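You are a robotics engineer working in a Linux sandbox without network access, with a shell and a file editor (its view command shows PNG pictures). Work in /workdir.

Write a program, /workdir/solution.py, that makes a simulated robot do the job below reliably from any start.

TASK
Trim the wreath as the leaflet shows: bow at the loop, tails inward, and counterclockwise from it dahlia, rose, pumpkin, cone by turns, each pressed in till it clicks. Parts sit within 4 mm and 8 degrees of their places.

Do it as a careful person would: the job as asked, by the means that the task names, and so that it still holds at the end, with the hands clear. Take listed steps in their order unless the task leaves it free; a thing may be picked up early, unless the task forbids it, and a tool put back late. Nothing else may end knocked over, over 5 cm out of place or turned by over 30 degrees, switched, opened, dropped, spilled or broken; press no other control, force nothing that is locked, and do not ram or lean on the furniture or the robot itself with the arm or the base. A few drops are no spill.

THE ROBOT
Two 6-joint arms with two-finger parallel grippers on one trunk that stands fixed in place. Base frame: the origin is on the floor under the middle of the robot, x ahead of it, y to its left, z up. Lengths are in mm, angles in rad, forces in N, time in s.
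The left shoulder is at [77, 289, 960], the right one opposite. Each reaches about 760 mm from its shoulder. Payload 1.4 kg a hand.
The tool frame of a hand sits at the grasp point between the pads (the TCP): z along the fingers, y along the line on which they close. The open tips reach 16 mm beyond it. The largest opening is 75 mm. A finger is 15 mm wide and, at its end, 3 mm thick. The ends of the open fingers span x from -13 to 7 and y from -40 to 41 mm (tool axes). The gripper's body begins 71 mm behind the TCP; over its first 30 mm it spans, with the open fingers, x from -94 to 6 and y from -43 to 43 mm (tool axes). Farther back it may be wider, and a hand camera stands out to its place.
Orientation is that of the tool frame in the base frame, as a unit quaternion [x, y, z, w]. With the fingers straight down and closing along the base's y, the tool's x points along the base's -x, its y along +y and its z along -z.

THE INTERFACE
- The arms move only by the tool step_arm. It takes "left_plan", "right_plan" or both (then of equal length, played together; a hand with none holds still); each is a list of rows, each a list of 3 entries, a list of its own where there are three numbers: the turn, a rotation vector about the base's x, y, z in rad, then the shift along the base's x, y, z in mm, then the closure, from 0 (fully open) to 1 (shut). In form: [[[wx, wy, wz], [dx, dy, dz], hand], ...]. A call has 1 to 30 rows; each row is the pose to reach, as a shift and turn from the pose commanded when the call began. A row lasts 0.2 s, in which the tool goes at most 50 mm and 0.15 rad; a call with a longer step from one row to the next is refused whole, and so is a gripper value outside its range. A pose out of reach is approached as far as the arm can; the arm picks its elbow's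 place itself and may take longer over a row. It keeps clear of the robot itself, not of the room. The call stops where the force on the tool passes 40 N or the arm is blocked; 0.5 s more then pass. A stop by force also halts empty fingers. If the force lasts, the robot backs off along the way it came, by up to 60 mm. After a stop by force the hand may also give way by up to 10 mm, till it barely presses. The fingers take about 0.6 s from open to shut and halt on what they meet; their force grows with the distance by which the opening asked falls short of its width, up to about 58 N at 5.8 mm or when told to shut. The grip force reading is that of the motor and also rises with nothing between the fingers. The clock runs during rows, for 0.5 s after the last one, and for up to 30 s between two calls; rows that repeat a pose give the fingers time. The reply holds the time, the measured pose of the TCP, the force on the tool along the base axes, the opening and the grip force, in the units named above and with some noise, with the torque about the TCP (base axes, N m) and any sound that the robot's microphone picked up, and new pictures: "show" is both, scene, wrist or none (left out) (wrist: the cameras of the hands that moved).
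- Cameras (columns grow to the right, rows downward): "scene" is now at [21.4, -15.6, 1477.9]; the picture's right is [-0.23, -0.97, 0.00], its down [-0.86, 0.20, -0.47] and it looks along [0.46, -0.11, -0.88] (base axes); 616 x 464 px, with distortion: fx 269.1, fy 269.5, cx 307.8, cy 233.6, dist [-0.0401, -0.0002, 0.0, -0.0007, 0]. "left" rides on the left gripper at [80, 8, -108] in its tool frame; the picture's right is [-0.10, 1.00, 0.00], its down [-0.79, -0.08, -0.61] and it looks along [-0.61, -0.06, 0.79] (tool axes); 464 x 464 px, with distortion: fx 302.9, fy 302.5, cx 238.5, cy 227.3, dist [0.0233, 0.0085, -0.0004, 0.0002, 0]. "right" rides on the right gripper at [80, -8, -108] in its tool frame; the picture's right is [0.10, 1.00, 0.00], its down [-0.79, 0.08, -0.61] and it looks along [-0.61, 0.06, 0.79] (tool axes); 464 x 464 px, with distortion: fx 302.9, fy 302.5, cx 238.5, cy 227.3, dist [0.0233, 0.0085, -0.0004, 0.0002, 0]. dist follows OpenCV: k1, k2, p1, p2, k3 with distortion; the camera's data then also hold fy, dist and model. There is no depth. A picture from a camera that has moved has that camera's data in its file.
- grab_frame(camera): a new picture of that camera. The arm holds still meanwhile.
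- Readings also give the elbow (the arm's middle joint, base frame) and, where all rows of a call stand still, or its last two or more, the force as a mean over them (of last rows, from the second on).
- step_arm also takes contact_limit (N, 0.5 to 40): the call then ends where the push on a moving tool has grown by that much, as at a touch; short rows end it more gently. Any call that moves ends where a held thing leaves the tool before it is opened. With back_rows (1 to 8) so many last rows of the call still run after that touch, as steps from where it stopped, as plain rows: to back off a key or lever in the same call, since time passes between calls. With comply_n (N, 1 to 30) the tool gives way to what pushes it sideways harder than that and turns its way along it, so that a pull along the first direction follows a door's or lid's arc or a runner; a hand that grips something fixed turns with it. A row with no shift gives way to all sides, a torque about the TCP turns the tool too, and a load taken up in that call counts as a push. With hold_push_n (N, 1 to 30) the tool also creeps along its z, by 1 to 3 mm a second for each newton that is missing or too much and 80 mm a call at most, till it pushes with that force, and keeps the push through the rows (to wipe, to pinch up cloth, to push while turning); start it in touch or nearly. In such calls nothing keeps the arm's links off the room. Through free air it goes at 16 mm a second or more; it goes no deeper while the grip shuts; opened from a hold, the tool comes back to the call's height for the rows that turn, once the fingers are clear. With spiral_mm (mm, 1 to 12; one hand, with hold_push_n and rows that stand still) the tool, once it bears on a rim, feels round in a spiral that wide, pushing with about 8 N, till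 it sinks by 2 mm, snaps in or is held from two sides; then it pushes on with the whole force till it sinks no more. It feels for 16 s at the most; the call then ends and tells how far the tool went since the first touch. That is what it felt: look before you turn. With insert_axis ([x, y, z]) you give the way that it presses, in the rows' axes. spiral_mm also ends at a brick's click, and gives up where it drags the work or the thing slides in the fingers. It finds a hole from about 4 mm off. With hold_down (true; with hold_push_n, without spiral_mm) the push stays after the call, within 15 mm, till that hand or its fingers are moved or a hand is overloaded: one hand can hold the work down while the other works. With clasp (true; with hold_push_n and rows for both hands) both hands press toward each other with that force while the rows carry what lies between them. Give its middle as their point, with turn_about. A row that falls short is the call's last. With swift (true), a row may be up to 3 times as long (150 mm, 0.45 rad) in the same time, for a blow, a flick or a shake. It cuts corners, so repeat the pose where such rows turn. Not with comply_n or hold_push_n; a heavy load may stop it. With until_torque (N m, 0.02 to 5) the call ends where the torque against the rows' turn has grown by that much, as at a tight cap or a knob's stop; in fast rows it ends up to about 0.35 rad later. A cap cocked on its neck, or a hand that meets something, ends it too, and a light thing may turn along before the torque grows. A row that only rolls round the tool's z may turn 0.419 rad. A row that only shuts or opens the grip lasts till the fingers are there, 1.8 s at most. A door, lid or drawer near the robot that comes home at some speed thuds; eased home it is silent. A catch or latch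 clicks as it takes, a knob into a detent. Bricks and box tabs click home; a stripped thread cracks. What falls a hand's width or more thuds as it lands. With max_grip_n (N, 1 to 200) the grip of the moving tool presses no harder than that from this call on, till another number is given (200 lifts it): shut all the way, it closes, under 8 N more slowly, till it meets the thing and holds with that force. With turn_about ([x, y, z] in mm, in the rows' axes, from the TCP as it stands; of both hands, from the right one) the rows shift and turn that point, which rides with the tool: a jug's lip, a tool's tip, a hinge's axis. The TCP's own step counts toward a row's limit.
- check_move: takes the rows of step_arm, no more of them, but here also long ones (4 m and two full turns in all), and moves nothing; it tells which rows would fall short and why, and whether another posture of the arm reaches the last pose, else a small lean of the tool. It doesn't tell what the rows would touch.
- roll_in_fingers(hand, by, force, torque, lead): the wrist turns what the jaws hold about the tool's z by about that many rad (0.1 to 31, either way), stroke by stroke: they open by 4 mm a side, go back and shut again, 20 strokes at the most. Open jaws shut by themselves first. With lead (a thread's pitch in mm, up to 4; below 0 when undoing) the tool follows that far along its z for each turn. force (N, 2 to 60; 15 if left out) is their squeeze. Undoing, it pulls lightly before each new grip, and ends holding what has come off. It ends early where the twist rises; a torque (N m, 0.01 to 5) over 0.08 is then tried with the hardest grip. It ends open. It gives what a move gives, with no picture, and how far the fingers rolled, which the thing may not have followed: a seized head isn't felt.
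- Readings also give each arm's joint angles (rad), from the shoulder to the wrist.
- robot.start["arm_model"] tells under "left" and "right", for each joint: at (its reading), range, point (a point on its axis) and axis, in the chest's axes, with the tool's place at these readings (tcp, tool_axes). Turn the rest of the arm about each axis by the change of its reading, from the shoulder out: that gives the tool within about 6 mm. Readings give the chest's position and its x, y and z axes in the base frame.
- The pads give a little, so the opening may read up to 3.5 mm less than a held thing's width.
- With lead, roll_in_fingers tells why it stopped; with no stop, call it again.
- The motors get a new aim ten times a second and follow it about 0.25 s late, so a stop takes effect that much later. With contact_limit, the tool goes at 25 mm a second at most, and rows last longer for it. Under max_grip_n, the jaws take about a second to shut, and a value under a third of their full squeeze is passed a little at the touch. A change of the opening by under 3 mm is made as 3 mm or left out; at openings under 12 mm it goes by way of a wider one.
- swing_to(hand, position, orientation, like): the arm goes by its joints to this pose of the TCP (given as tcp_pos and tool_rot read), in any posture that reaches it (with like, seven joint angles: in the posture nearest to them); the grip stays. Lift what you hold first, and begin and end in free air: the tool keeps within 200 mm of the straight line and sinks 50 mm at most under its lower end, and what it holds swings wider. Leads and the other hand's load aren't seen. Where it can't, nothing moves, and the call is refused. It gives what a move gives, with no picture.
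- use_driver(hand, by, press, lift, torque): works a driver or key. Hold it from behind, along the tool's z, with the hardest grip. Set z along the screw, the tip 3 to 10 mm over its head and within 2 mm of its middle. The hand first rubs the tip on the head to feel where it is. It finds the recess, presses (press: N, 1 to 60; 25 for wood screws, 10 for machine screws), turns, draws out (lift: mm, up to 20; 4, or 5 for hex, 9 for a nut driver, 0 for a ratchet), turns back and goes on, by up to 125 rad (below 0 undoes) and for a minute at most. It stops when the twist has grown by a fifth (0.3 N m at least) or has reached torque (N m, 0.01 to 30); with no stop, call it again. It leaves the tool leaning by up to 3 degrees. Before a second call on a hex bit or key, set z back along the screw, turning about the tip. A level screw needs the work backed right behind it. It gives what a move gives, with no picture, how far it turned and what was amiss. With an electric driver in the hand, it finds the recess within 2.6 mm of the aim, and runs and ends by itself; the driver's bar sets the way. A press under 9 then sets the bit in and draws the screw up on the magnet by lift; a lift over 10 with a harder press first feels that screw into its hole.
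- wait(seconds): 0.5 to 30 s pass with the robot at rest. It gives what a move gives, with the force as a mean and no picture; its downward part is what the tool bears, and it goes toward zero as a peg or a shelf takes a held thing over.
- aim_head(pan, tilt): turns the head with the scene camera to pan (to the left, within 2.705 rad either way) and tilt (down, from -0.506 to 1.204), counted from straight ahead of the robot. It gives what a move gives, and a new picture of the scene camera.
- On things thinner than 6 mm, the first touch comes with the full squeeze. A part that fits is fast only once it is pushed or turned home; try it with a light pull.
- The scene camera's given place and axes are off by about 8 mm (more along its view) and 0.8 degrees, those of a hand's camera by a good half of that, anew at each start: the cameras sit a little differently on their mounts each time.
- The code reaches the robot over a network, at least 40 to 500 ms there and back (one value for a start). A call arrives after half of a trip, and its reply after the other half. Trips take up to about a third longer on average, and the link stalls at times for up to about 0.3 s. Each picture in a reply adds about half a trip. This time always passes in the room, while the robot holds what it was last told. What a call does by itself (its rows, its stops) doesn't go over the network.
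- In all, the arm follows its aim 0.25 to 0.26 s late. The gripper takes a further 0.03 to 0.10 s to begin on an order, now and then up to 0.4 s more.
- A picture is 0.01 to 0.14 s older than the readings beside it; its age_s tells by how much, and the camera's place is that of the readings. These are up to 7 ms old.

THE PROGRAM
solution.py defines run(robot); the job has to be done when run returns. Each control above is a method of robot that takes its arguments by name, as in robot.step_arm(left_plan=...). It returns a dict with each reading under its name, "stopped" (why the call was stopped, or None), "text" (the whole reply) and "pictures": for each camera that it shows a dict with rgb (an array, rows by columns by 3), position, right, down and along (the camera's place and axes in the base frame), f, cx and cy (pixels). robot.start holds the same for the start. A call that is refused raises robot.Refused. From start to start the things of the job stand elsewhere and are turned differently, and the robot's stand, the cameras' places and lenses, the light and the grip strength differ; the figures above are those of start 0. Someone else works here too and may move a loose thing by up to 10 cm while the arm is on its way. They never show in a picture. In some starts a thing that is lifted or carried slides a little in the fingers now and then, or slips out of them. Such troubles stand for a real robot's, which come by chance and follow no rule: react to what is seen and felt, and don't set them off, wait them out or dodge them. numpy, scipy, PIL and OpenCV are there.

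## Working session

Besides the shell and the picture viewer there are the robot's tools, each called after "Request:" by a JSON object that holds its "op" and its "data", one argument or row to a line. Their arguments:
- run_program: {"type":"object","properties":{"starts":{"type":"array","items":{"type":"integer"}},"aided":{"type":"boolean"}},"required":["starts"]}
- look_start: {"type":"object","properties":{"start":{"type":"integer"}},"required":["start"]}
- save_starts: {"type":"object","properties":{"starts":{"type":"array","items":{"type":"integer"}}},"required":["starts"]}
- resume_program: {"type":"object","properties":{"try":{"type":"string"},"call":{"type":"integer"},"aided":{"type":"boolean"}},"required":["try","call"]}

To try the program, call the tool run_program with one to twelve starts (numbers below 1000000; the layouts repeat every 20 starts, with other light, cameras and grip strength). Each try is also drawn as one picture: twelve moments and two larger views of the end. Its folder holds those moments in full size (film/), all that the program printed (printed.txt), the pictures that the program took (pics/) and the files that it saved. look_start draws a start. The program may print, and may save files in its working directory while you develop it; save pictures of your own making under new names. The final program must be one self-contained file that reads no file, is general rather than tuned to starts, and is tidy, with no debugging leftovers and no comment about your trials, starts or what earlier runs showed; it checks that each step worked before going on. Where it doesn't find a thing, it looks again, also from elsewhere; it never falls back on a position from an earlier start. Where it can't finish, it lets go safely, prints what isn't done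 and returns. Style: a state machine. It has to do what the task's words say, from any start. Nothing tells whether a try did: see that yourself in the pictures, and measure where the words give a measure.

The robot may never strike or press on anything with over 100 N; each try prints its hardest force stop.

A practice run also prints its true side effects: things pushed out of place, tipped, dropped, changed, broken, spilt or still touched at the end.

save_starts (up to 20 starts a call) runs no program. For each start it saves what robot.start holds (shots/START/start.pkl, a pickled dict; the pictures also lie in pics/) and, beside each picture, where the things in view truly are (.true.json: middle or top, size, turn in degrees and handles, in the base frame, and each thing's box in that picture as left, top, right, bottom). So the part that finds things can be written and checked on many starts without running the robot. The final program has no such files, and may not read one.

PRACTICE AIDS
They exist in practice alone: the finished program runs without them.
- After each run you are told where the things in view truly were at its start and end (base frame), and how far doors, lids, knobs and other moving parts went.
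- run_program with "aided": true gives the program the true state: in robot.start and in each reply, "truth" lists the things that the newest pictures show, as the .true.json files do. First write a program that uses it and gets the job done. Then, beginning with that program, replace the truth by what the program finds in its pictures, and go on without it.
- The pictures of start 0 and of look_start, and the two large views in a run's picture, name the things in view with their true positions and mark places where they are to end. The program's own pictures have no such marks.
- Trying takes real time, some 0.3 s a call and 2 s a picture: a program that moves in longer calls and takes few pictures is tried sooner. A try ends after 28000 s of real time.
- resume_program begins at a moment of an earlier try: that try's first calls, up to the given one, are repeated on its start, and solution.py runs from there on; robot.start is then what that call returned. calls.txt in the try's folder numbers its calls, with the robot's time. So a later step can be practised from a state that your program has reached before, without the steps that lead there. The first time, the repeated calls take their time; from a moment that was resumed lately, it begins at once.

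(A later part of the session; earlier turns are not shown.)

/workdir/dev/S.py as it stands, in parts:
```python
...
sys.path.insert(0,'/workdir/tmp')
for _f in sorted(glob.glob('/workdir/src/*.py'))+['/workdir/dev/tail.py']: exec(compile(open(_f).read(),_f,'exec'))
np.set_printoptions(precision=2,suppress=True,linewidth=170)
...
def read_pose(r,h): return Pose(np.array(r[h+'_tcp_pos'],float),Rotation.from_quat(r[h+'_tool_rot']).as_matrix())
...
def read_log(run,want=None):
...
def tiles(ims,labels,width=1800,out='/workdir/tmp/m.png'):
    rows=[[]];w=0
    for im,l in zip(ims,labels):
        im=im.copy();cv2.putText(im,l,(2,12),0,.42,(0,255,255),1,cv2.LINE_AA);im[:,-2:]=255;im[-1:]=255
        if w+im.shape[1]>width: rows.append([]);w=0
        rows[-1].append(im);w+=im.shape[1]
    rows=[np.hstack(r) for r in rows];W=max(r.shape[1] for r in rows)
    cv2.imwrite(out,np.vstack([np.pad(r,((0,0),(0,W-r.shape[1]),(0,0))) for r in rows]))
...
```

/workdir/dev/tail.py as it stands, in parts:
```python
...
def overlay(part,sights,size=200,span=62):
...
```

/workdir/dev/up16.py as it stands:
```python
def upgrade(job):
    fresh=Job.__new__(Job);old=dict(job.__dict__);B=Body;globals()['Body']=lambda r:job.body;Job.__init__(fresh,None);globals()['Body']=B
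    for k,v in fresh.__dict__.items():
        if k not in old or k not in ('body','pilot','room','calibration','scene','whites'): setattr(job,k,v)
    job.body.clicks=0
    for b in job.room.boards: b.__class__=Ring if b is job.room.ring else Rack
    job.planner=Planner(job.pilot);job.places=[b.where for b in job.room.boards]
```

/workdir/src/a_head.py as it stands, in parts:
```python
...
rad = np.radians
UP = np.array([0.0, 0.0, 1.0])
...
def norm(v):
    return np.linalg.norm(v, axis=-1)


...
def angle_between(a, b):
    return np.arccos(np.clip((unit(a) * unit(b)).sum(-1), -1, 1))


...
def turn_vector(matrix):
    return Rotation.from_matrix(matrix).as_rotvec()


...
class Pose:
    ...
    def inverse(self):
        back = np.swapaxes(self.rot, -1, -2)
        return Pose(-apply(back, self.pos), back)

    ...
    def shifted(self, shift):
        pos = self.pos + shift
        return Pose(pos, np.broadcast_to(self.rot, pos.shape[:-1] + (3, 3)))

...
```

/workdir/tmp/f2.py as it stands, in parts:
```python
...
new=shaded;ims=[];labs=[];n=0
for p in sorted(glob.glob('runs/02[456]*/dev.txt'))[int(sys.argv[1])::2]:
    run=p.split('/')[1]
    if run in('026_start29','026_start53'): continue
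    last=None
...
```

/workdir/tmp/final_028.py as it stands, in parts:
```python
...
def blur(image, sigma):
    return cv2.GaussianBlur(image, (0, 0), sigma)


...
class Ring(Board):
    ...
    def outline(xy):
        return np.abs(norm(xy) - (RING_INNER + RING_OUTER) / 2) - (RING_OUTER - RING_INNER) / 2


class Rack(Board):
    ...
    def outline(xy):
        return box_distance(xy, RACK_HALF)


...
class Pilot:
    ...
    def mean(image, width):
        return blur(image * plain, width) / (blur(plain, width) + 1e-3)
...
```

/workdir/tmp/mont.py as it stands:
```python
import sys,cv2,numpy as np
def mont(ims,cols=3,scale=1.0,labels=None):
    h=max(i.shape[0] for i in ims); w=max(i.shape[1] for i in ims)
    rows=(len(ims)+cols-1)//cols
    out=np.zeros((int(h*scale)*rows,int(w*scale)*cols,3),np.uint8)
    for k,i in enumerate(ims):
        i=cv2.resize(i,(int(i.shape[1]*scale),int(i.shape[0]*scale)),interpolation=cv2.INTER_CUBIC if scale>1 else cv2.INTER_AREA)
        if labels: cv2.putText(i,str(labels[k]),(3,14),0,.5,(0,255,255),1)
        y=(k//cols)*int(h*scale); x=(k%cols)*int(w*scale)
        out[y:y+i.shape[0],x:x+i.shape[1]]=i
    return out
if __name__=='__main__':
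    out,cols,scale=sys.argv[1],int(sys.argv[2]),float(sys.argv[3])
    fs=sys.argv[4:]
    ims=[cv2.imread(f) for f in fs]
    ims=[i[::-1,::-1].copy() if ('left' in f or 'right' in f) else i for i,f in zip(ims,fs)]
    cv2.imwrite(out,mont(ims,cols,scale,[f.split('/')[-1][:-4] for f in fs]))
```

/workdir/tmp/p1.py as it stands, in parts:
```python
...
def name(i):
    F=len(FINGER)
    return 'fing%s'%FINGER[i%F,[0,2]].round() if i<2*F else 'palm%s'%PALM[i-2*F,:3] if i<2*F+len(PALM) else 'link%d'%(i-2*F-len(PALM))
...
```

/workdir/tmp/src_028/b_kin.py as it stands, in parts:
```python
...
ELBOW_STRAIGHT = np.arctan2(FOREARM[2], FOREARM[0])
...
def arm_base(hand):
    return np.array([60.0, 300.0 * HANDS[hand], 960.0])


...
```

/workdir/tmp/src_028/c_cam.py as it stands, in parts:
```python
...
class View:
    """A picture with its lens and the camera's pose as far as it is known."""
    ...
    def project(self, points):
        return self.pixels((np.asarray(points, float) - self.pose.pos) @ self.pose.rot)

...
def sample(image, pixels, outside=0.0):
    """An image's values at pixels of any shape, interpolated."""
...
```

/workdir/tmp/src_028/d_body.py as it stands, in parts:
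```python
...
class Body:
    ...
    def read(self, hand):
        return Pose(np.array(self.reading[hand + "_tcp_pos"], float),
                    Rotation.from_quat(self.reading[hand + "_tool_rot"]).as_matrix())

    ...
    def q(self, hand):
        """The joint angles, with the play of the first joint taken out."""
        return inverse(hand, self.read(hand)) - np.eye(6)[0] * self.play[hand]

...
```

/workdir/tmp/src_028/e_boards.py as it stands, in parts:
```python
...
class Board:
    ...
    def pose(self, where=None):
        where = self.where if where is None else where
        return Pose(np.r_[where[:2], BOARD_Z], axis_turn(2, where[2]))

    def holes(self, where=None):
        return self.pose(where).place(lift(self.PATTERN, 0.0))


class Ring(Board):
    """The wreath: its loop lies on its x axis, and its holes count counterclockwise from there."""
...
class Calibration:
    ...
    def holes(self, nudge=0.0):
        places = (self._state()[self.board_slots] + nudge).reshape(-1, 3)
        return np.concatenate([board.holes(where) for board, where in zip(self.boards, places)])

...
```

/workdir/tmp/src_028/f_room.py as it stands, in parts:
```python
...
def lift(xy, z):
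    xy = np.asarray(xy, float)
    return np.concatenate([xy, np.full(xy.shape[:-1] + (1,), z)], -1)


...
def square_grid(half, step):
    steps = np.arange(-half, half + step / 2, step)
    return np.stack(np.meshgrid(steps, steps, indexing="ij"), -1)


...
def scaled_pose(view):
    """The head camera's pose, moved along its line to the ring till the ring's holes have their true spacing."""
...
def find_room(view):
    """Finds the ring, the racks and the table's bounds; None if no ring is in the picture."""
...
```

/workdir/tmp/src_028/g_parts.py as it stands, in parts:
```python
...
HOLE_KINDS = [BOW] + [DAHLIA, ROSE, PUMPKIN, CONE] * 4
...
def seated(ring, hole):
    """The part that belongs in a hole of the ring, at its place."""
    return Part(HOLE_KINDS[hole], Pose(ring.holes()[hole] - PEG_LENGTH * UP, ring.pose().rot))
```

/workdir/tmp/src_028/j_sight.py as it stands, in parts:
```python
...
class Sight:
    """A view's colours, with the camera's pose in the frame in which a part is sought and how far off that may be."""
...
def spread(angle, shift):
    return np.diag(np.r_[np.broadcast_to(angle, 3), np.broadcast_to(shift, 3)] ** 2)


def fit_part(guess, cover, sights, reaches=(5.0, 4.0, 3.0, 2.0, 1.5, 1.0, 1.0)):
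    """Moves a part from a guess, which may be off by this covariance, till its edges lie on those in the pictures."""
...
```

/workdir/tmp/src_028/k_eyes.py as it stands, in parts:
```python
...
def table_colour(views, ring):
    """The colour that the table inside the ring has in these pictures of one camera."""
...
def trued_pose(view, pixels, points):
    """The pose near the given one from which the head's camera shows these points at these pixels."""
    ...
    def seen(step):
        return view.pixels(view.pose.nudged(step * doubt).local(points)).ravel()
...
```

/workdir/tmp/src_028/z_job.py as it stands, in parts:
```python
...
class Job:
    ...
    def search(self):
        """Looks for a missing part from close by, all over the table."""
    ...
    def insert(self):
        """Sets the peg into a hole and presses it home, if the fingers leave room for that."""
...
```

View /workdir/tmp/m.png

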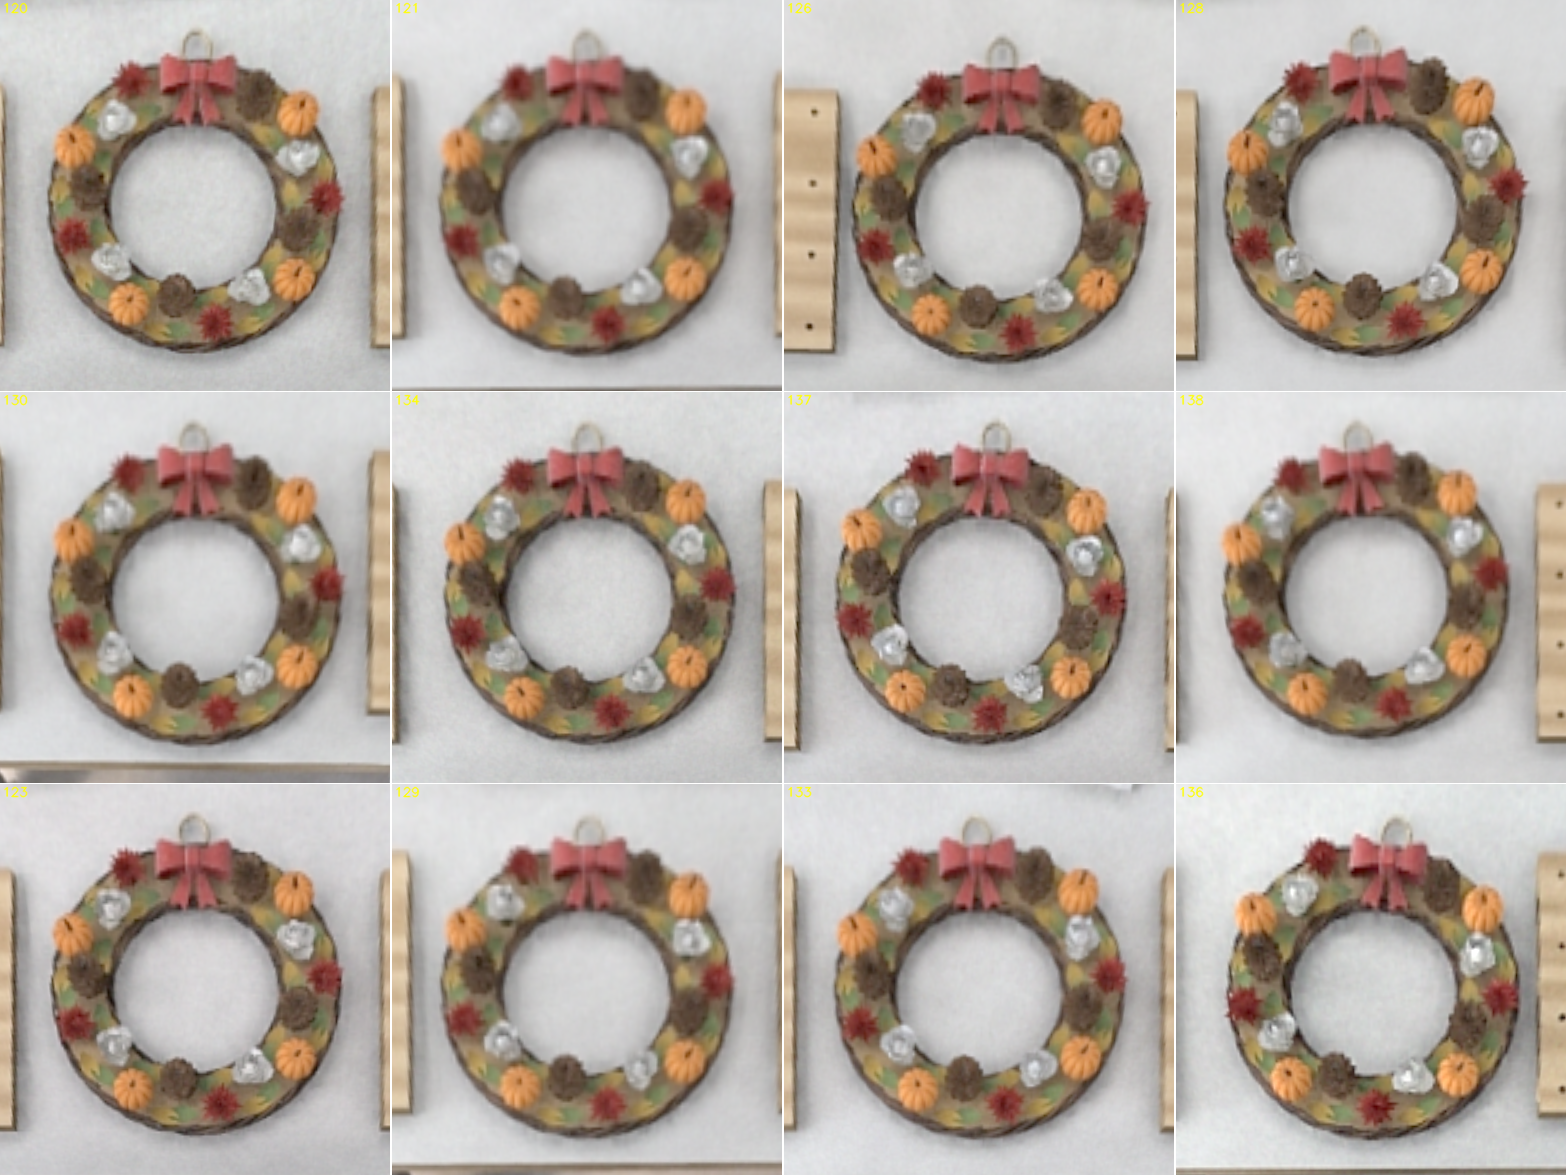

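```bash
cd /workdir && cat > tmp/check.py <<'E'
"check.py PREFIX: end states of unaided runs, from the told truth (tmp/endPREFIX.txt) and the last head picture"
import sys,json;sys.path.insert(0,'/workdir/dev')
from S import *
pre=sys.argv[1];ims=[];ims2=[];lab=[];Z=dict(d=766,r=768,p=774,c=779)
def load(d,f):
    J=json.load(open(d+f[:-3]+'json'));J['rgb']=cv2.imread(d+f)[...,::-1];return View('scene',J)
for line in open('/workdir/tmp/end%s.txt'%pre):
    n,a,b,parts=line.strip().split('|');a=np.array(a.split(),float);b=np.array(b.split(),float);yaw=rad(b[2]+90)
    ring=Ring(np.r_[b[:2]-21*np.array([np.cos(yaw),np.sin(yaw)]),yaw]);P=[(p.split()[0],np.array(p.split()[1:],float)) for p in parts.split(';')]
    hs=[norm(ring.holes()[:,:2]-x[:2]).argmin() for k,x in P];ok=all(HOLE_KINDS[h].name[0]==k and x[2]==Z[k] for (k,x),h in zip(P,hs))
    from scipy.optimize import least_squares
    ring.where=least_squares(lambda w:np.concatenate([ring.holes(w)[h,:2]-x[:2] for (k,x),h in zip(P,hs) if k!='r']),ring.where).x
    err={k:max(norm(ring.holes()[h,:2]-x[:2]) for (kk,x),h in zip(P,hs) if kk==k) for k in 'drpc'}
    d='/workdir/runs/%s_start%s/pics/'%(pre,n);fs=sorted((f for f in os.listdir(d) if f.endswith('scene.png')),key=lambda f:int(f.split('_')[0]))
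    # head camera pose: the empty ring's holes in the first picture, set onto the true ring at the start
    first=load(d,[f for f in fs if int(f.split('_')[0])>0][0]);first.pose=scaled_pose(first);seen=find_room(first).ring
    v=load(d,fs[-1]);v.pose=first.pose.shifted(np.r_[a-21*np.array([np.cos(seen.where[2]),np.sin(seen.where[2])])-seen.where[:2],0]);white=table_colour([v],ring)
    for reaches in ((8,5,3,2,1),(3,2,1,1)):
        s=Sight(v,white);pts=np.array([seated(ring,h).middle for h in range(1,17,2)])
        px=np.array([v.project(fit_part(seated(ring,h),spread(.001,[6,6,.1]),[s],reaches).part.middle) for h in range(1,17,2)])
        v.pose=trued_pose(v,np.tile(px,(4,1)),np.tile(pts,(4,1)))
    s=Sight(v,white);p=seated(ring,0);fit=fit_part(p,spread([.01,.01,.2],[4,4,.5]),[s])
    print(n,ok,'worst xy',{k:round(float(e),1) for k,e in err.items()},'ring moved %.0f'%norm(b[:2]-a),'| px rest %.1f | bow turn %.1f deg, off %.1f mm'%(norm(px-v.project(pts)).max(),np.degrees(turn_vector(fit.part.pose.rot@p.pose.rot.T)[2]),norm(fit.part.middle-p.middle)))
    g=ring.where[:2]-square_grid(215.,1.1);im=sample(s.image,v.project(lift(g,772.)))
    ims.append((255*np.clip(im[...,::-1]/1.3,0,1)**.7).astype(np.uint8));lab.append(n);ims2.append(overlay(p,[s],400,110))
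tiles(ims,lab,1600);os.replace('/workdir/tmp/m.png','/workdir/tmp/m2.png');tiles(ims2,lab,1600)
E
python3 tmp/check.py 028
python3 - <<'E'
# is the rose's told middle off its peg? roses standing in the racks at the starts, against the other kinds there
import pickle,glob,json,numpy as np
for f in sorted(glob.glob('/workdir/shots/*/pics/*scene.true.json'))[:4]:
    T=json.load(open(f));T=T if isinstance(T,list) else T.get('things',T)
    print([(t['name'][:4],[round(x) for x in t['centre'][:2]]) for t in T if t.get('tilt')==0 and 'pick' in t['name'] and t['centre'][2]>766])
E
```

```text
120 True worst xy {'d': 1.8, 'r': 3.7, 'p': 0.7, 'c': 0.5} ring moved 6 | px rest 1.1 | bow turn -0.0 deg, off 1.7 mm
121 True worst xy {'d': 1.7, 'r': 4.0, 'p': 0.7, 'c': 0.9} ring moved 15 | px rest 1.6 | bow turn -0.3 deg, off 2.6 mm
126 True worst xy {'d': 2.0, 'r': 4.2, 'p': 0.5, 'c': 1.0} ring moved 2 | px rest 1.1 | bow turn 0.2 deg, off 1.2 mm
128 True worst xy {'d': 1.8, 'r': 3.3, 'p': 0.5, 'c': 0.8} ring moved 9 | px rest 1.0 | bow turn -0.2 deg, off 0.2 mm
130 True worst xy {'d': 2.0, 'r': 3.3, 'p': 0.6, 'c': 0.5} ring moved 9 | px rest 1.2 | bow turn 1.3 deg, off 1.3 mm
134 True worst xy {'d': 1.9, 'r': 3.7, 'p': 0.5, 'c': 0.8} ring moved 1 | px rest 1.2 | bow turn 0.9 deg, off 0.8 mm
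137 True worst xy {'d': 1.8, 'r': 3.8, 'p': 1.0, 'c': 0.7} ring moved 2 | px rest 0.9 | bow turn -0.2 deg, off 1.2 mm
138 True worst xy {'d': 1.7, 'r': 3.6, 'p': 0.5, 'c': 0.6} ring moved 4 | px rest 1.4 | bow turn 0.8 deg, off 1.8 mm
123 True worst xy {'d': 1.8, 'r': 3.5, 'p': 0.6, 'c': 0.5} ring moved 4 | px rest 1.1 | bow turn -1.3 deg, off 0.9 mm
129 True worst xy {'d': 1.8, 'r': 3.7, 'p': 0.8, 'c': 0.7} ring moved 2 | px rest 0.9 | bow turn 0.1 deg, off 2.7 mm
133 True worst xy {'d': 1.6, 'r': 3.8, 'p': 1.0, 'c': 0.4} ring moved 5 | px rest 1.2 | bow turn 0.3 deg, off 1.2 mm
136 True worst xy {'d': 1.7, 'r': 3.6, 'p': 0.7, 'c': 0.7} ring moved 35 | px rest 1.0 | bow turn 0.1 deg, off 1.2 mm
[('rose', [358, 236]), ('pump', [435, -315]), ('rose', [518, 156]), ('cone', [275, -315]), ('rose', [438, 156]), ('rose', [358, 156])]
[('rose', [568, 256]), ('pump', [405, -215]), ('rose', [408, 256])]
[('pump', [455, -265]), ('cone', [375, -265]), ('rose', [538, 206]), ('cone', [615, 285])]
[('rose', [358, 386]), ('pump', [355, -165]), ('dahl', [516, -246]), ('rose', [358, 306])]
```

View /workdir/tmp/m.png

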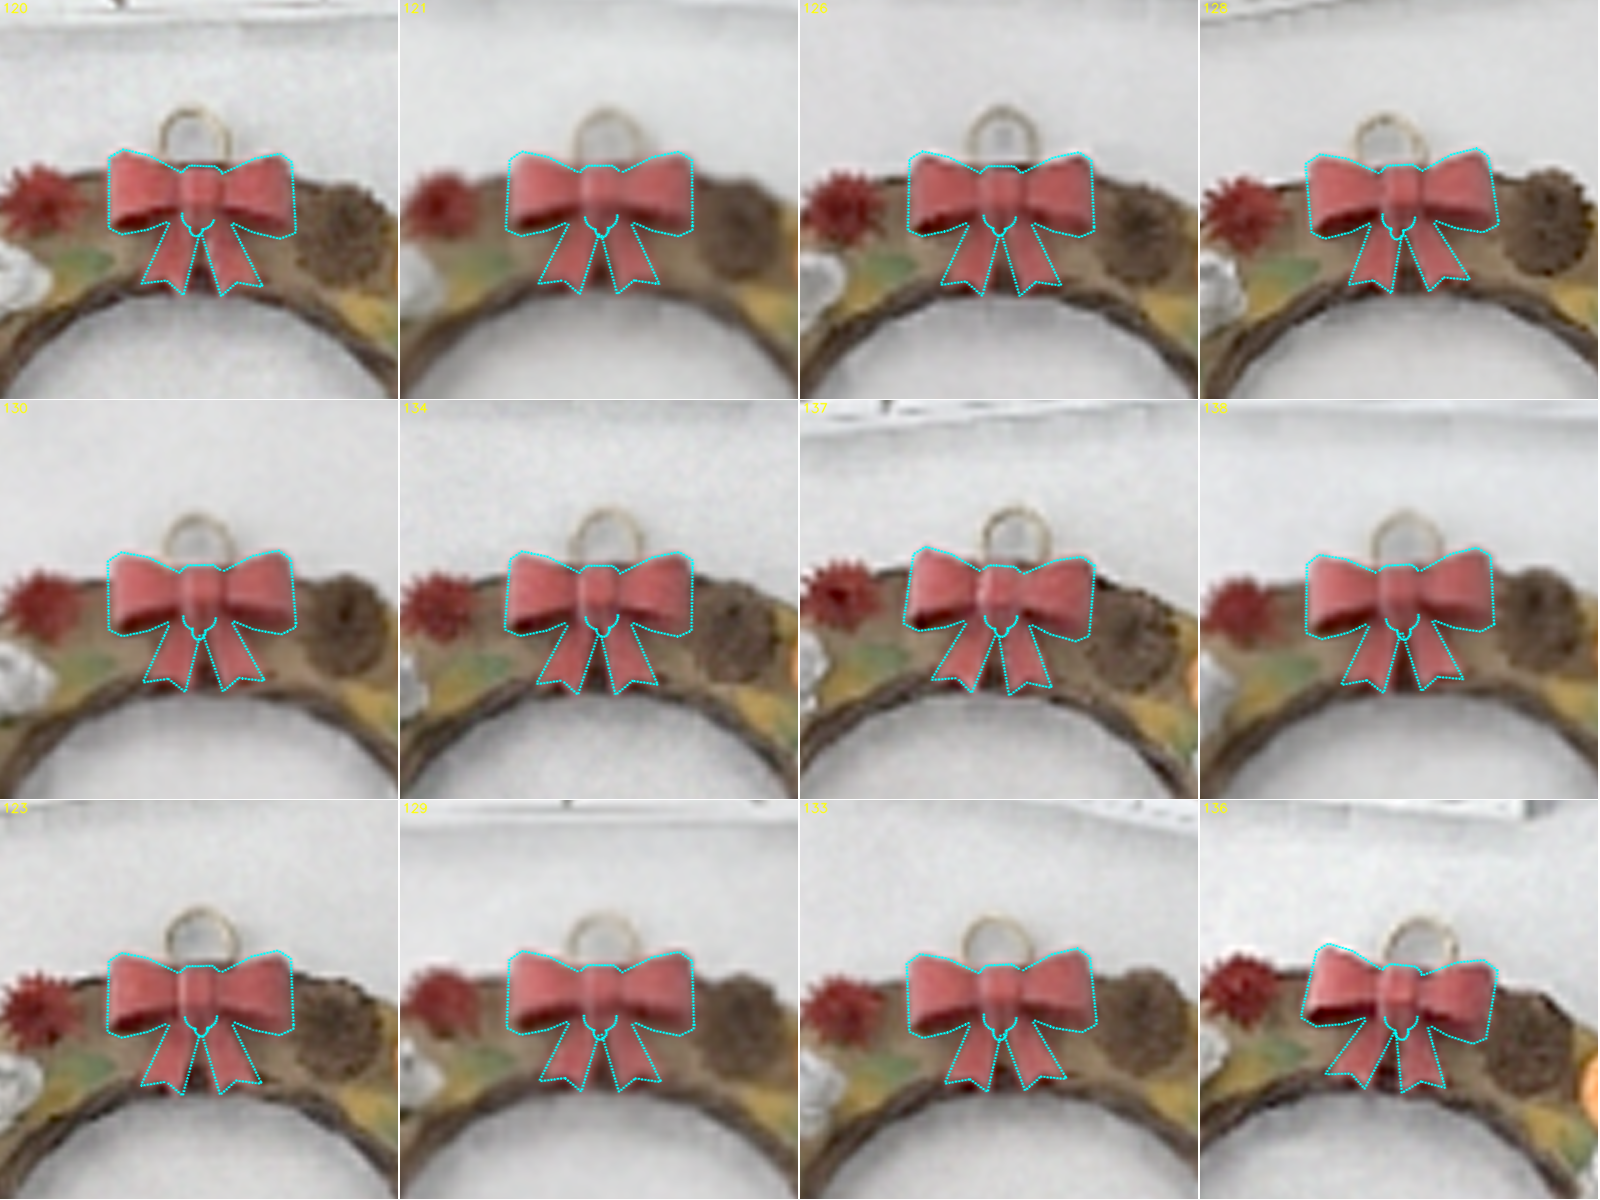

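```bash
cd /workdir; cat > tmp/drift.py <<'E'
import sys,json;sys.path.insert(0,'/workdir/dev')
from S import *
d='/workdir/runs/%s/pics/'%sys.argv[1];fs=sorted((f for f in os.listdir(d) if f.endswith('scene.png') and int(f.split('_')[0])>0),key=lambda f:int(f.split('_')[0]))
def load(f):
    J=json.load(open(d+f[:-3]+'json'));J['rgb']=cv2.imread(d+f)[...,::-1];return View('scene',J)
first=load(fs[0]);first.pose=scaled_pose(first);ring=find_room(first).ring;ims=[];lab=[]
g=ring.where[:2]-square_grid(210.,1.);m=np.uint8(Ring.outline(g-ring.where[:2])<12)
def plan(v): return sample(v.rgb,first.project(lift(g,758.)))
prev=np.log(plan(first).astype(np.float32).mean(2)+5);W=np.eye(2,3,dtype=np.float32);T=np.zeros(2)
for f in fs[1:]:
    im=plan(load(f));cur=np.log(im.astype(np.float32).mean(2)+5)
    W=cv2.findTransformECC(blur(prev,2),blur(cur,2),np.eye(2,3,dtype=np.float32),cv2.MOTION_EUCLIDEAN,(3,100,1e-5),m,5)[1]
    s=-(W@[210,210,1]-210)[::-1];T+=s;print(f,s.round(1),T.round(0));prev=cur;ims.append(cv2.resize(im[...,::-1],(260,260)));lab.append(f.split('_')[0])
tiles(ims,lab,1560)
E
python3 tmp/drift.py 028_start136; grep -v "step_arm$\|wait$\|grab_frame$" runs/028_start136/calls.txt | head; cat tmp/h5.py
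```

```text
111_scene.png [-0.1  0. ] [-0.  0.]
180_scene.png [ 0.2 -0. ] [0. 0.]
247_scene.png [-1.2 -0.6] [-1. -1.]
309_scene.png [ 0.5 -0. ] [-1. -1.]
373_scene.png [0.1 0. ] [-0. -1.]
417_scene.png [-5.8 -5.9] [-6. -7.]
481_scene.png [-1.3 -0.3] [-8. -7.]
542_scene.png [0.2 0.3] [-7. -7.]
573_scene.png [-0.  0.] [-7. -7.]
630_scene.png [0. 0.] [-7. -7.]
663_scene.png [ 0. -0.] [-7. -7.]
801_scene.png [-0.3 -0.2] [-8. -7.]
898_scene.png [ 0. -0.] [-8. -7.]
992_scene.png [-0.1 -0. ] [-8. -7.]
1115_scene.png [-0.6 -0.6] [-8. -7.]
1241_scene.png [-1.6 -0.9] [-10.  -8.]
1334_scene.png [ 0. -0.] [-10.  -8.]
1415_scene.png [-0.  0.] [-10.  -8.]
1555_scene.png [-1.9 -2.8] [-12. -11.]
1635_scene.png [-0.7 -0.3] [-12. -11.]
1698_scene.png [-3.3 -3.4] [-16. -15.]
1766_scene.png [-1.1  0.3] [-17. -14.]
1881_scene.png [-0.   0.3] [-17. -14.]
2054_scene.png [-8.5 -6.2] [-25. -20.]
2116_scene.png [-0.1 -0. ] [-25. -20.]
3 8.4 s aim_head
import sys;sys.path.insert(0,'/workdir/dev')
from S import *
for run in sys.argv[1:]:
    L=read_log(run,[]);o=offset_of(run);last=None;out=[]
    for i,(n,k,r) in enumerate(L):
        t=[t for t in r.get('truth') or [] if 'ring' in t['name']]
        if not t: continue
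        p=np.r_[t[0]['centre'],t[0]['yaw']]
        if last is not None and np.abs(p-last).max()>=1: out.append('%d:%s'%(i+o,(p-last).astype(int).tolist()))
        last=p
    print(run,' '.join(out).replace(', ',','))
```

View /workdir/tmp/m.png

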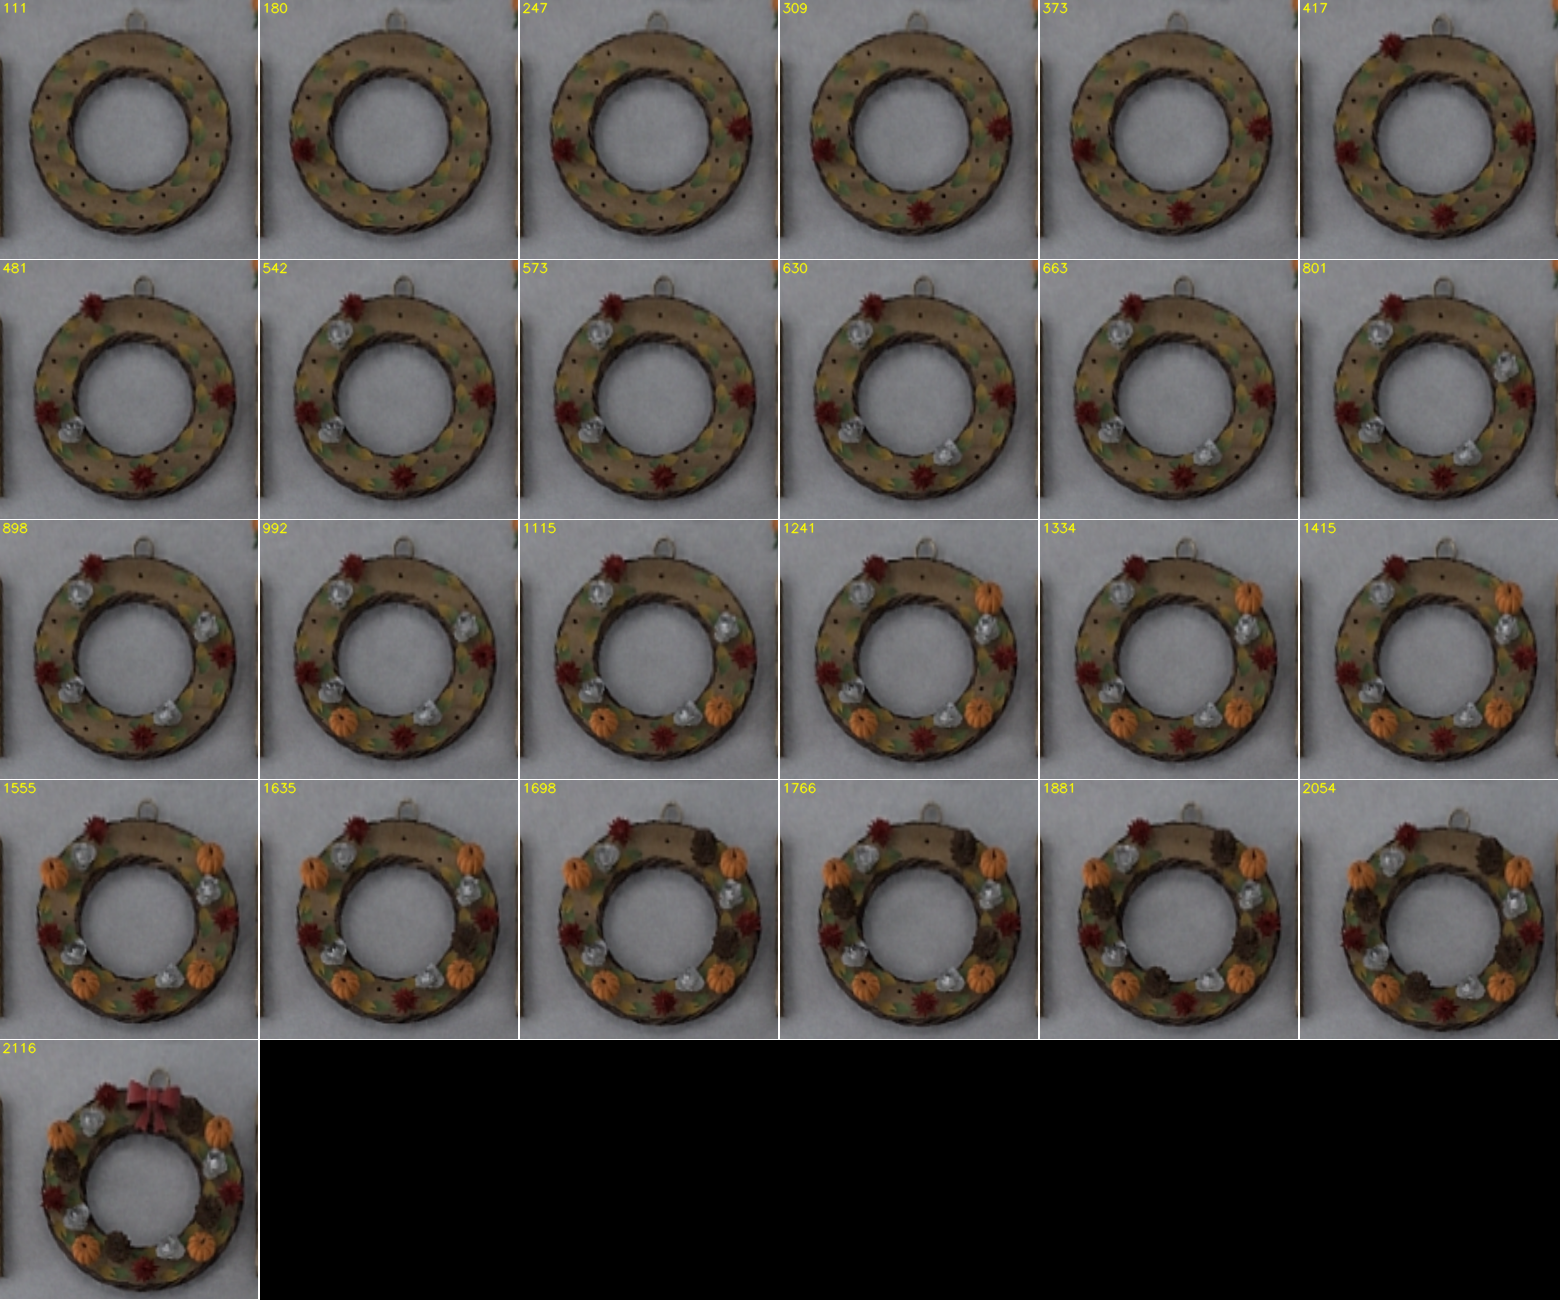

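```bash
cd /workdir && cat > tmp/ins.py <<'E'
import sys,re;sys.path.insert(0,'/workdir/dev')
from S import *
rows=[]
for d in sorted(sum((glob.glob('/workdir/runs/%s_*'%p) for p in sys.argv[1:]),[])):
    run=d.split('/')[-1]
    if run in('026_start29','026_start53','026_start23'): continue
    L=read_log(run,[]);ring=[]
    for i,(n,k,r) in enumerate(L):
        t=[t for t in r.get('truth') or [] if 'ring' in t['name']]
        if t: ring.append((i,np.array(t[0]['centre'][:2],float)))
    txt=open(d+'/dev.txt').read();blocks=re.split(r'^== ',txt,flags=re.M)
    for j,b in enumerate(blocks[:-1]):
        if not b.startswith('insert') or 'PECK' not in b: continue
        a=int(re.search(r'#(\d+)',b)[1]);e=int(re.search(r'#(\d+)',blocks[j+1])[1])
        hole=int(re.search(r'SEAT (\d+)',b)[1]);cost=float(re.search(r'cost ([\d.]+)',b)[1])
        m=list(re.finditer(r'#(\d+) ([lr]) ',b[:b.index('PECK')]))[-1];h='left' if m[2]=='l' else 'right';r=L[int(m[1])][2]
        T=read_pose(r,h);q=inverse(h,T);before=[p for i,p in ring if i<=int(m[1])];after=[p for i,p in ring if i>=e]
        drag=norm(after[0]-before[-1]) if before and after else np.nan
        pk=re.findall(r'PECK \[([^\]]*)\] \[([^\]]*)\]',b);first=np.array(pk[0][0].split(),float)
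        rows.append((run[:3]+run[9:],a,HOLE_KINDS[hole].name,hole,h[0],norm((T.pos-arm_base(h))[:2]),q[2]-ELBOW_STRAIGHT,np.degrees(angle_between(T.rot[:,2],-UP)),len(pk),'SETBACK' in b,'\nDONE' in b,drag,cost,first,q))
pickle.dump(rows,open('/workdir/tmp/ins.pk','wb'))
A=np.array([r[5:13] for r in rows],float);print(len(A))
def table(col,edges,name):
    print(name)
    for lo,hi in zip(edges,edges[1:]):
        s=A[(A[:,col]>=lo)&(A[:,col]<hi)]
        if len(s): print('  %5.2f-%5.2f n %3d pecks %.2f fail %2d click %.2f drag mean %.1f max %.0f'%(lo,hi,len(s),s[:,3].mean(),s[:,4].sum(),s[:,5].mean(),np.nanmean(s[:,6]),np.nanmax(s[:,6])))
table(0,[0,350,400,450,500,550,600,630,660,690,800],'reach');table(1,[0,.4,.5,.6,.7,.8,.9,1,1.2,1.5,3],'bend');table(2,[0,15,25,35,45,55,90],'lean')
for r in sorted(rows,key=lambda r:-np.nan_to_num(r[11])-100*r[9])[:26]: print(*r[:5],'r %.0f bend %.2f lean %.0f pecks %d fail %d click %d drag %.0f cost %.2f'%r[5:13],r[13])
E
python3 tmp/ins.py 025 026 027
```

```text
572
reach
   0.00-350.00 n  37 pecks 1.30 fail  0 click 0.97 drag mean 0.4 max 1
  350.00-400.00 n  92 pecks 1.33 fail  1 click 0.90 drag mean 0.4 max 3
  400.00-450.00 n 137 pecks 1.30 fail  0 click 0.96 drag mean 0.3 max 3
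  450.00-500.00 n  84 pecks 1.62 fail  4 click 0.85 drag mean 0.3 max 1
  500.00-550.00 n  83 pecks 1.41 fail  0 click 0.92 drag mean 0.5 max 4
  550.00-600.00 n  71 pecks 1.39 fail  0 click 0.73 drag mean 0.4 max 4
  600.00-630.00 n  31 pecks 1.52 fail  1 click 0.81 drag mean 0.9 max 4
  630.00-660.00 n  26 pecks 2.38 fail  3 click 0.85 drag mean 0.9 max 6
  660.00-690.00 n   7 pecks 1.29 fail  0 click 1.00 drag mean 0.5 max 2
  690.00-800.00 n   4 pecks 4.00 fail  1 click 0.00 drag mean 3.2 max 5
bend
   0.00- 0.40 n   2 pecks 1.50 fail  0 click 0.00 drag mean 3.9 max 4
   0.40- 0.50 n   1 pecks 10.00 fail  1 click 0.00 drag mean 0.0 max 0
   0.50- 0.60 n   2 pecks 2.00 fail  0 click 0.50 drag mean 2.5 max 5
   0.60- 0.70 n   9 pecks 1.22 fail  0 click 1.00 drag mean 0.9 max 2
   0.70- 0.80 n  12 pecks 1.17 fail  0 click 1.00 drag mean 0.6 max 2
   0.80- 0.90 n  18 pecks 2.78 fail  3 click 0.67 drag mean 0.6 max 2
   0.90- 1.00 n  30 pecks 1.23 fail  0 click 0.87 drag mean 1.0 max 6
   1.00- 1.20 n  85 pecks 1.85 fail  5 click 0.84 drag mean 0.5 max 3
   1.20- 1.50 n 119 pecks 1.53 fail  0 click 0.90 drag mean 0.4 max 4
   1.50- 3.00 n 294 pecks 1.24 fail  1 click 0.90 drag mean 0.4 max 4
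lean
   0.00-15.00 n  13 pecks 3.08 fail  2 click 0.77 drag mean 0.3 max 1
  15.00-25.00 n  65 pecks 1.72 fail  3 click 0.89 drag mean 0.3 max 1
  25.00-35.00 n 227 pecks 1.25 fail  0 click 0.97 drag mean 0.4 max 3
  35.00-45.00 n 102 pecks 1.25 fail  0 click 0.88 drag mean 0.4 max 3
  45.00-55.00 n 116 pecks 1.50 fail  1 click 0.81 drag mean 0.6 max 6
  55.00-90.00 n  49 pecks 1.96 fail  4 click 0.61 drag mean 1.0 max 6
02530 1325 bow 0 r r 624 bend 0.80 lean 45 pecks 10 fail 1 click 0 drag 2 cost 3.73 [-1.   1.9  2.8]
027109 1218 cone 16 l r 642 bend 1.01 lean 57 pecks 10 fail 1 click 0 drag 1 cost 0.42 [-0.7  0.6  2.8]
02518 121 dahlia 13 r r 469 bend 1.09 lean 3 pecks 10 fail 1 click 0 drag 0 cost 0.47 [-1.3  0.5  1.3]
02518 198 dahlia 13 r r 472 bend 1.08 lean 5 pecks 10 fail 1 click 0 drag 0 cost 0.50 [-1.4 -0.1  4.2]
02533 1256 cone 4 l r 484 bend 1.05 lean 19 pecks 10 fail 1 click 0 drag 0 cost 0.12 [-0.7  0.1  2.7]
02533 1334 cone 4 l r 483 bend 1.04 lean 18 pecks 10 fail 1 click 0 drag 0 cost 0.11 [-0.4  0.6  2.4]
02650 1258 cone 16 l r 655 bend 0.85 lean 57 pecks 10 fail 1 click 0 drag 0 cost 0.32 [-1.3  0.5  2.5]
02650 1390 cone 16 l r 657 bend 0.81 lean 57 pecks 10 fail 1 click 0 drag 0 cost 0.30 [0.2 0.5 2.6]
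027116 305 dahlia 1 r r 713 bend 0.42 lean 61 pecks 10 fail 1 click 0 drag 0 cost 0.76 [-1.6 -2.8  0.1]
027116 736 pumpkin 7 l r 365 bend 1.89 lean 16 pecks 10 fail 1 click 0 drag 0 cost 1.75 [-0.5  0.9  3.3]
02525 317 dahlia 1 r r 651 bend 0.94 lean 55 pecks 3 fail 0 click 1 drag 6 cost 0.37 [-1.8  0.9  0.6]
0259 1358 cone 16 l r 647 bend 0.93 lean 56 pecks 2 fail 0 click 1 drag 6 cost 0.51 [0.  0.5 3.4]
027116 385 dahlia 1 r r 714 bend 0.55 lean 64 pecks 3 fail 0 click 0 drag 5 cost 0.73 [-0.6 -0.8 -0.5]
02516 1180 cone 16 r r 623 bend 0.99 lean 51 pecks 2 fail 0 click 1 drag 4 cost 0.11 [ 0.  -0.2  4.8]
02519 972 pumpkin 11 r r 697 bend 0.35 lean 56 pecks 1 fail 0 click 0 drag 4 cost 2.17 [-0.8 -0.6  0.5]
02512 1414 cone 16 r r 551 bend 1.44 lean 53 pecks 4 fail 0 click 1 drag 4 cost 0.14 [-0.5  0.2  3.8]
027112 1106 cone 16 r r 540 bend 1.73 lean 59 pecks 2 fail 0 click 1 drag 4 cost 0.56 [ 0.2 -0.1  4.5]
027119 970 pumpkin 11 r r 701 bend 0.37 lean 57 pecks 2 fail 0 click 0 drag 4 cost 2.20 [-2.4  0.6  1.6]
02516 978 pumpkin 15 r r 595 bend 1.04 lean 43 pecks 2 fail 0 click 1 drag 3 cost 0.15 [-0.5 -0.8  1.5]
027109 539 rose 14 l r 625 bend 0.95 lean 57 pecks 1 fail 0 click 1 drag 3 cost 0.35 [-1.3  0.5  1.3]
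02518 1473 cone 16 r r 585 bend 1.00 lean 41 pecks 1 fail 0 click 1 drag 3 cost 0.10 [ 0.  -0.7  3. ]
02530 1170 cone 8 l r 446 bend 1.51 lean 31 pecks 1 fail 0 click 1 drag 3 cost 0.01 [-0.1 -0.2  2.4]
02620 827 pumpkin 7 r r 369 bend 2.34 lean 49 pecks 2 fail 0 click 0 drag 3 cost 0.34 [-1.2 -0.5  3.2]
02621 709 pumpkin 15 r r 530 bend 1.43 lean 40 pecks 2 fail 0 click 1 drag 3 cost 0.58 [0.4 0.2 3.7]
0250 353 rose 6 l r 402 bend 1.67 lean 27 pecks 1 fail 0 click 1 drag 2 cost 0.11 [-0.3 -0.1  3.4]
02518 612 dahlia 1 r r 677 bend 0.80 lean 59 pecks 1 fail 0 click 1 drag 2 cost 0.59 [-0.7 -0.7  0.6]
```

```bash
cd /workdir && ls runs/028_start136/pics | grep png | awk -F_ '$1>=540 && $1<=700' | sort -n | tr '\n' ' '; python3 - <<'E'
import sys,json;sys.path.insert(0,'/workdir/dev')
from S import *
d='/workdir/runs/028_start136/pics/';fs=sorted((f for f in os.listdir(d) if f.endswith('png') and 540<=int(f.split('_')[0])<=685),key=lambda f:int(f.split('_')[0]))
ims=[];lab=[]
for f in fs:
    im=cv2.imread(d+f)
    im=cv2.resize(im[120:300,90:270],(320,320),interpolation=cv2.INTER_CUBIC) if 'scene' in f else cv2.resize(im[::-1,::-1],(320,320))
    ims.append((255*np.clip(im/170.,0,1)**.8).astype(np.uint8));lab.append(f[:-4])
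tiles(ims,lab,1920)
E
```

```text
542_scene.png 547_left.png 552_left.png 559_left.png 573_scene.png 577_left.png 582_left.png 587_left.png 601_left.png 607_right.png 614_left.png 630_scene.png 635_left.png 641_left.png 647_left.png 663_scene.png 667_left.png 672_left.png 677_left.png 695_left.png 
```

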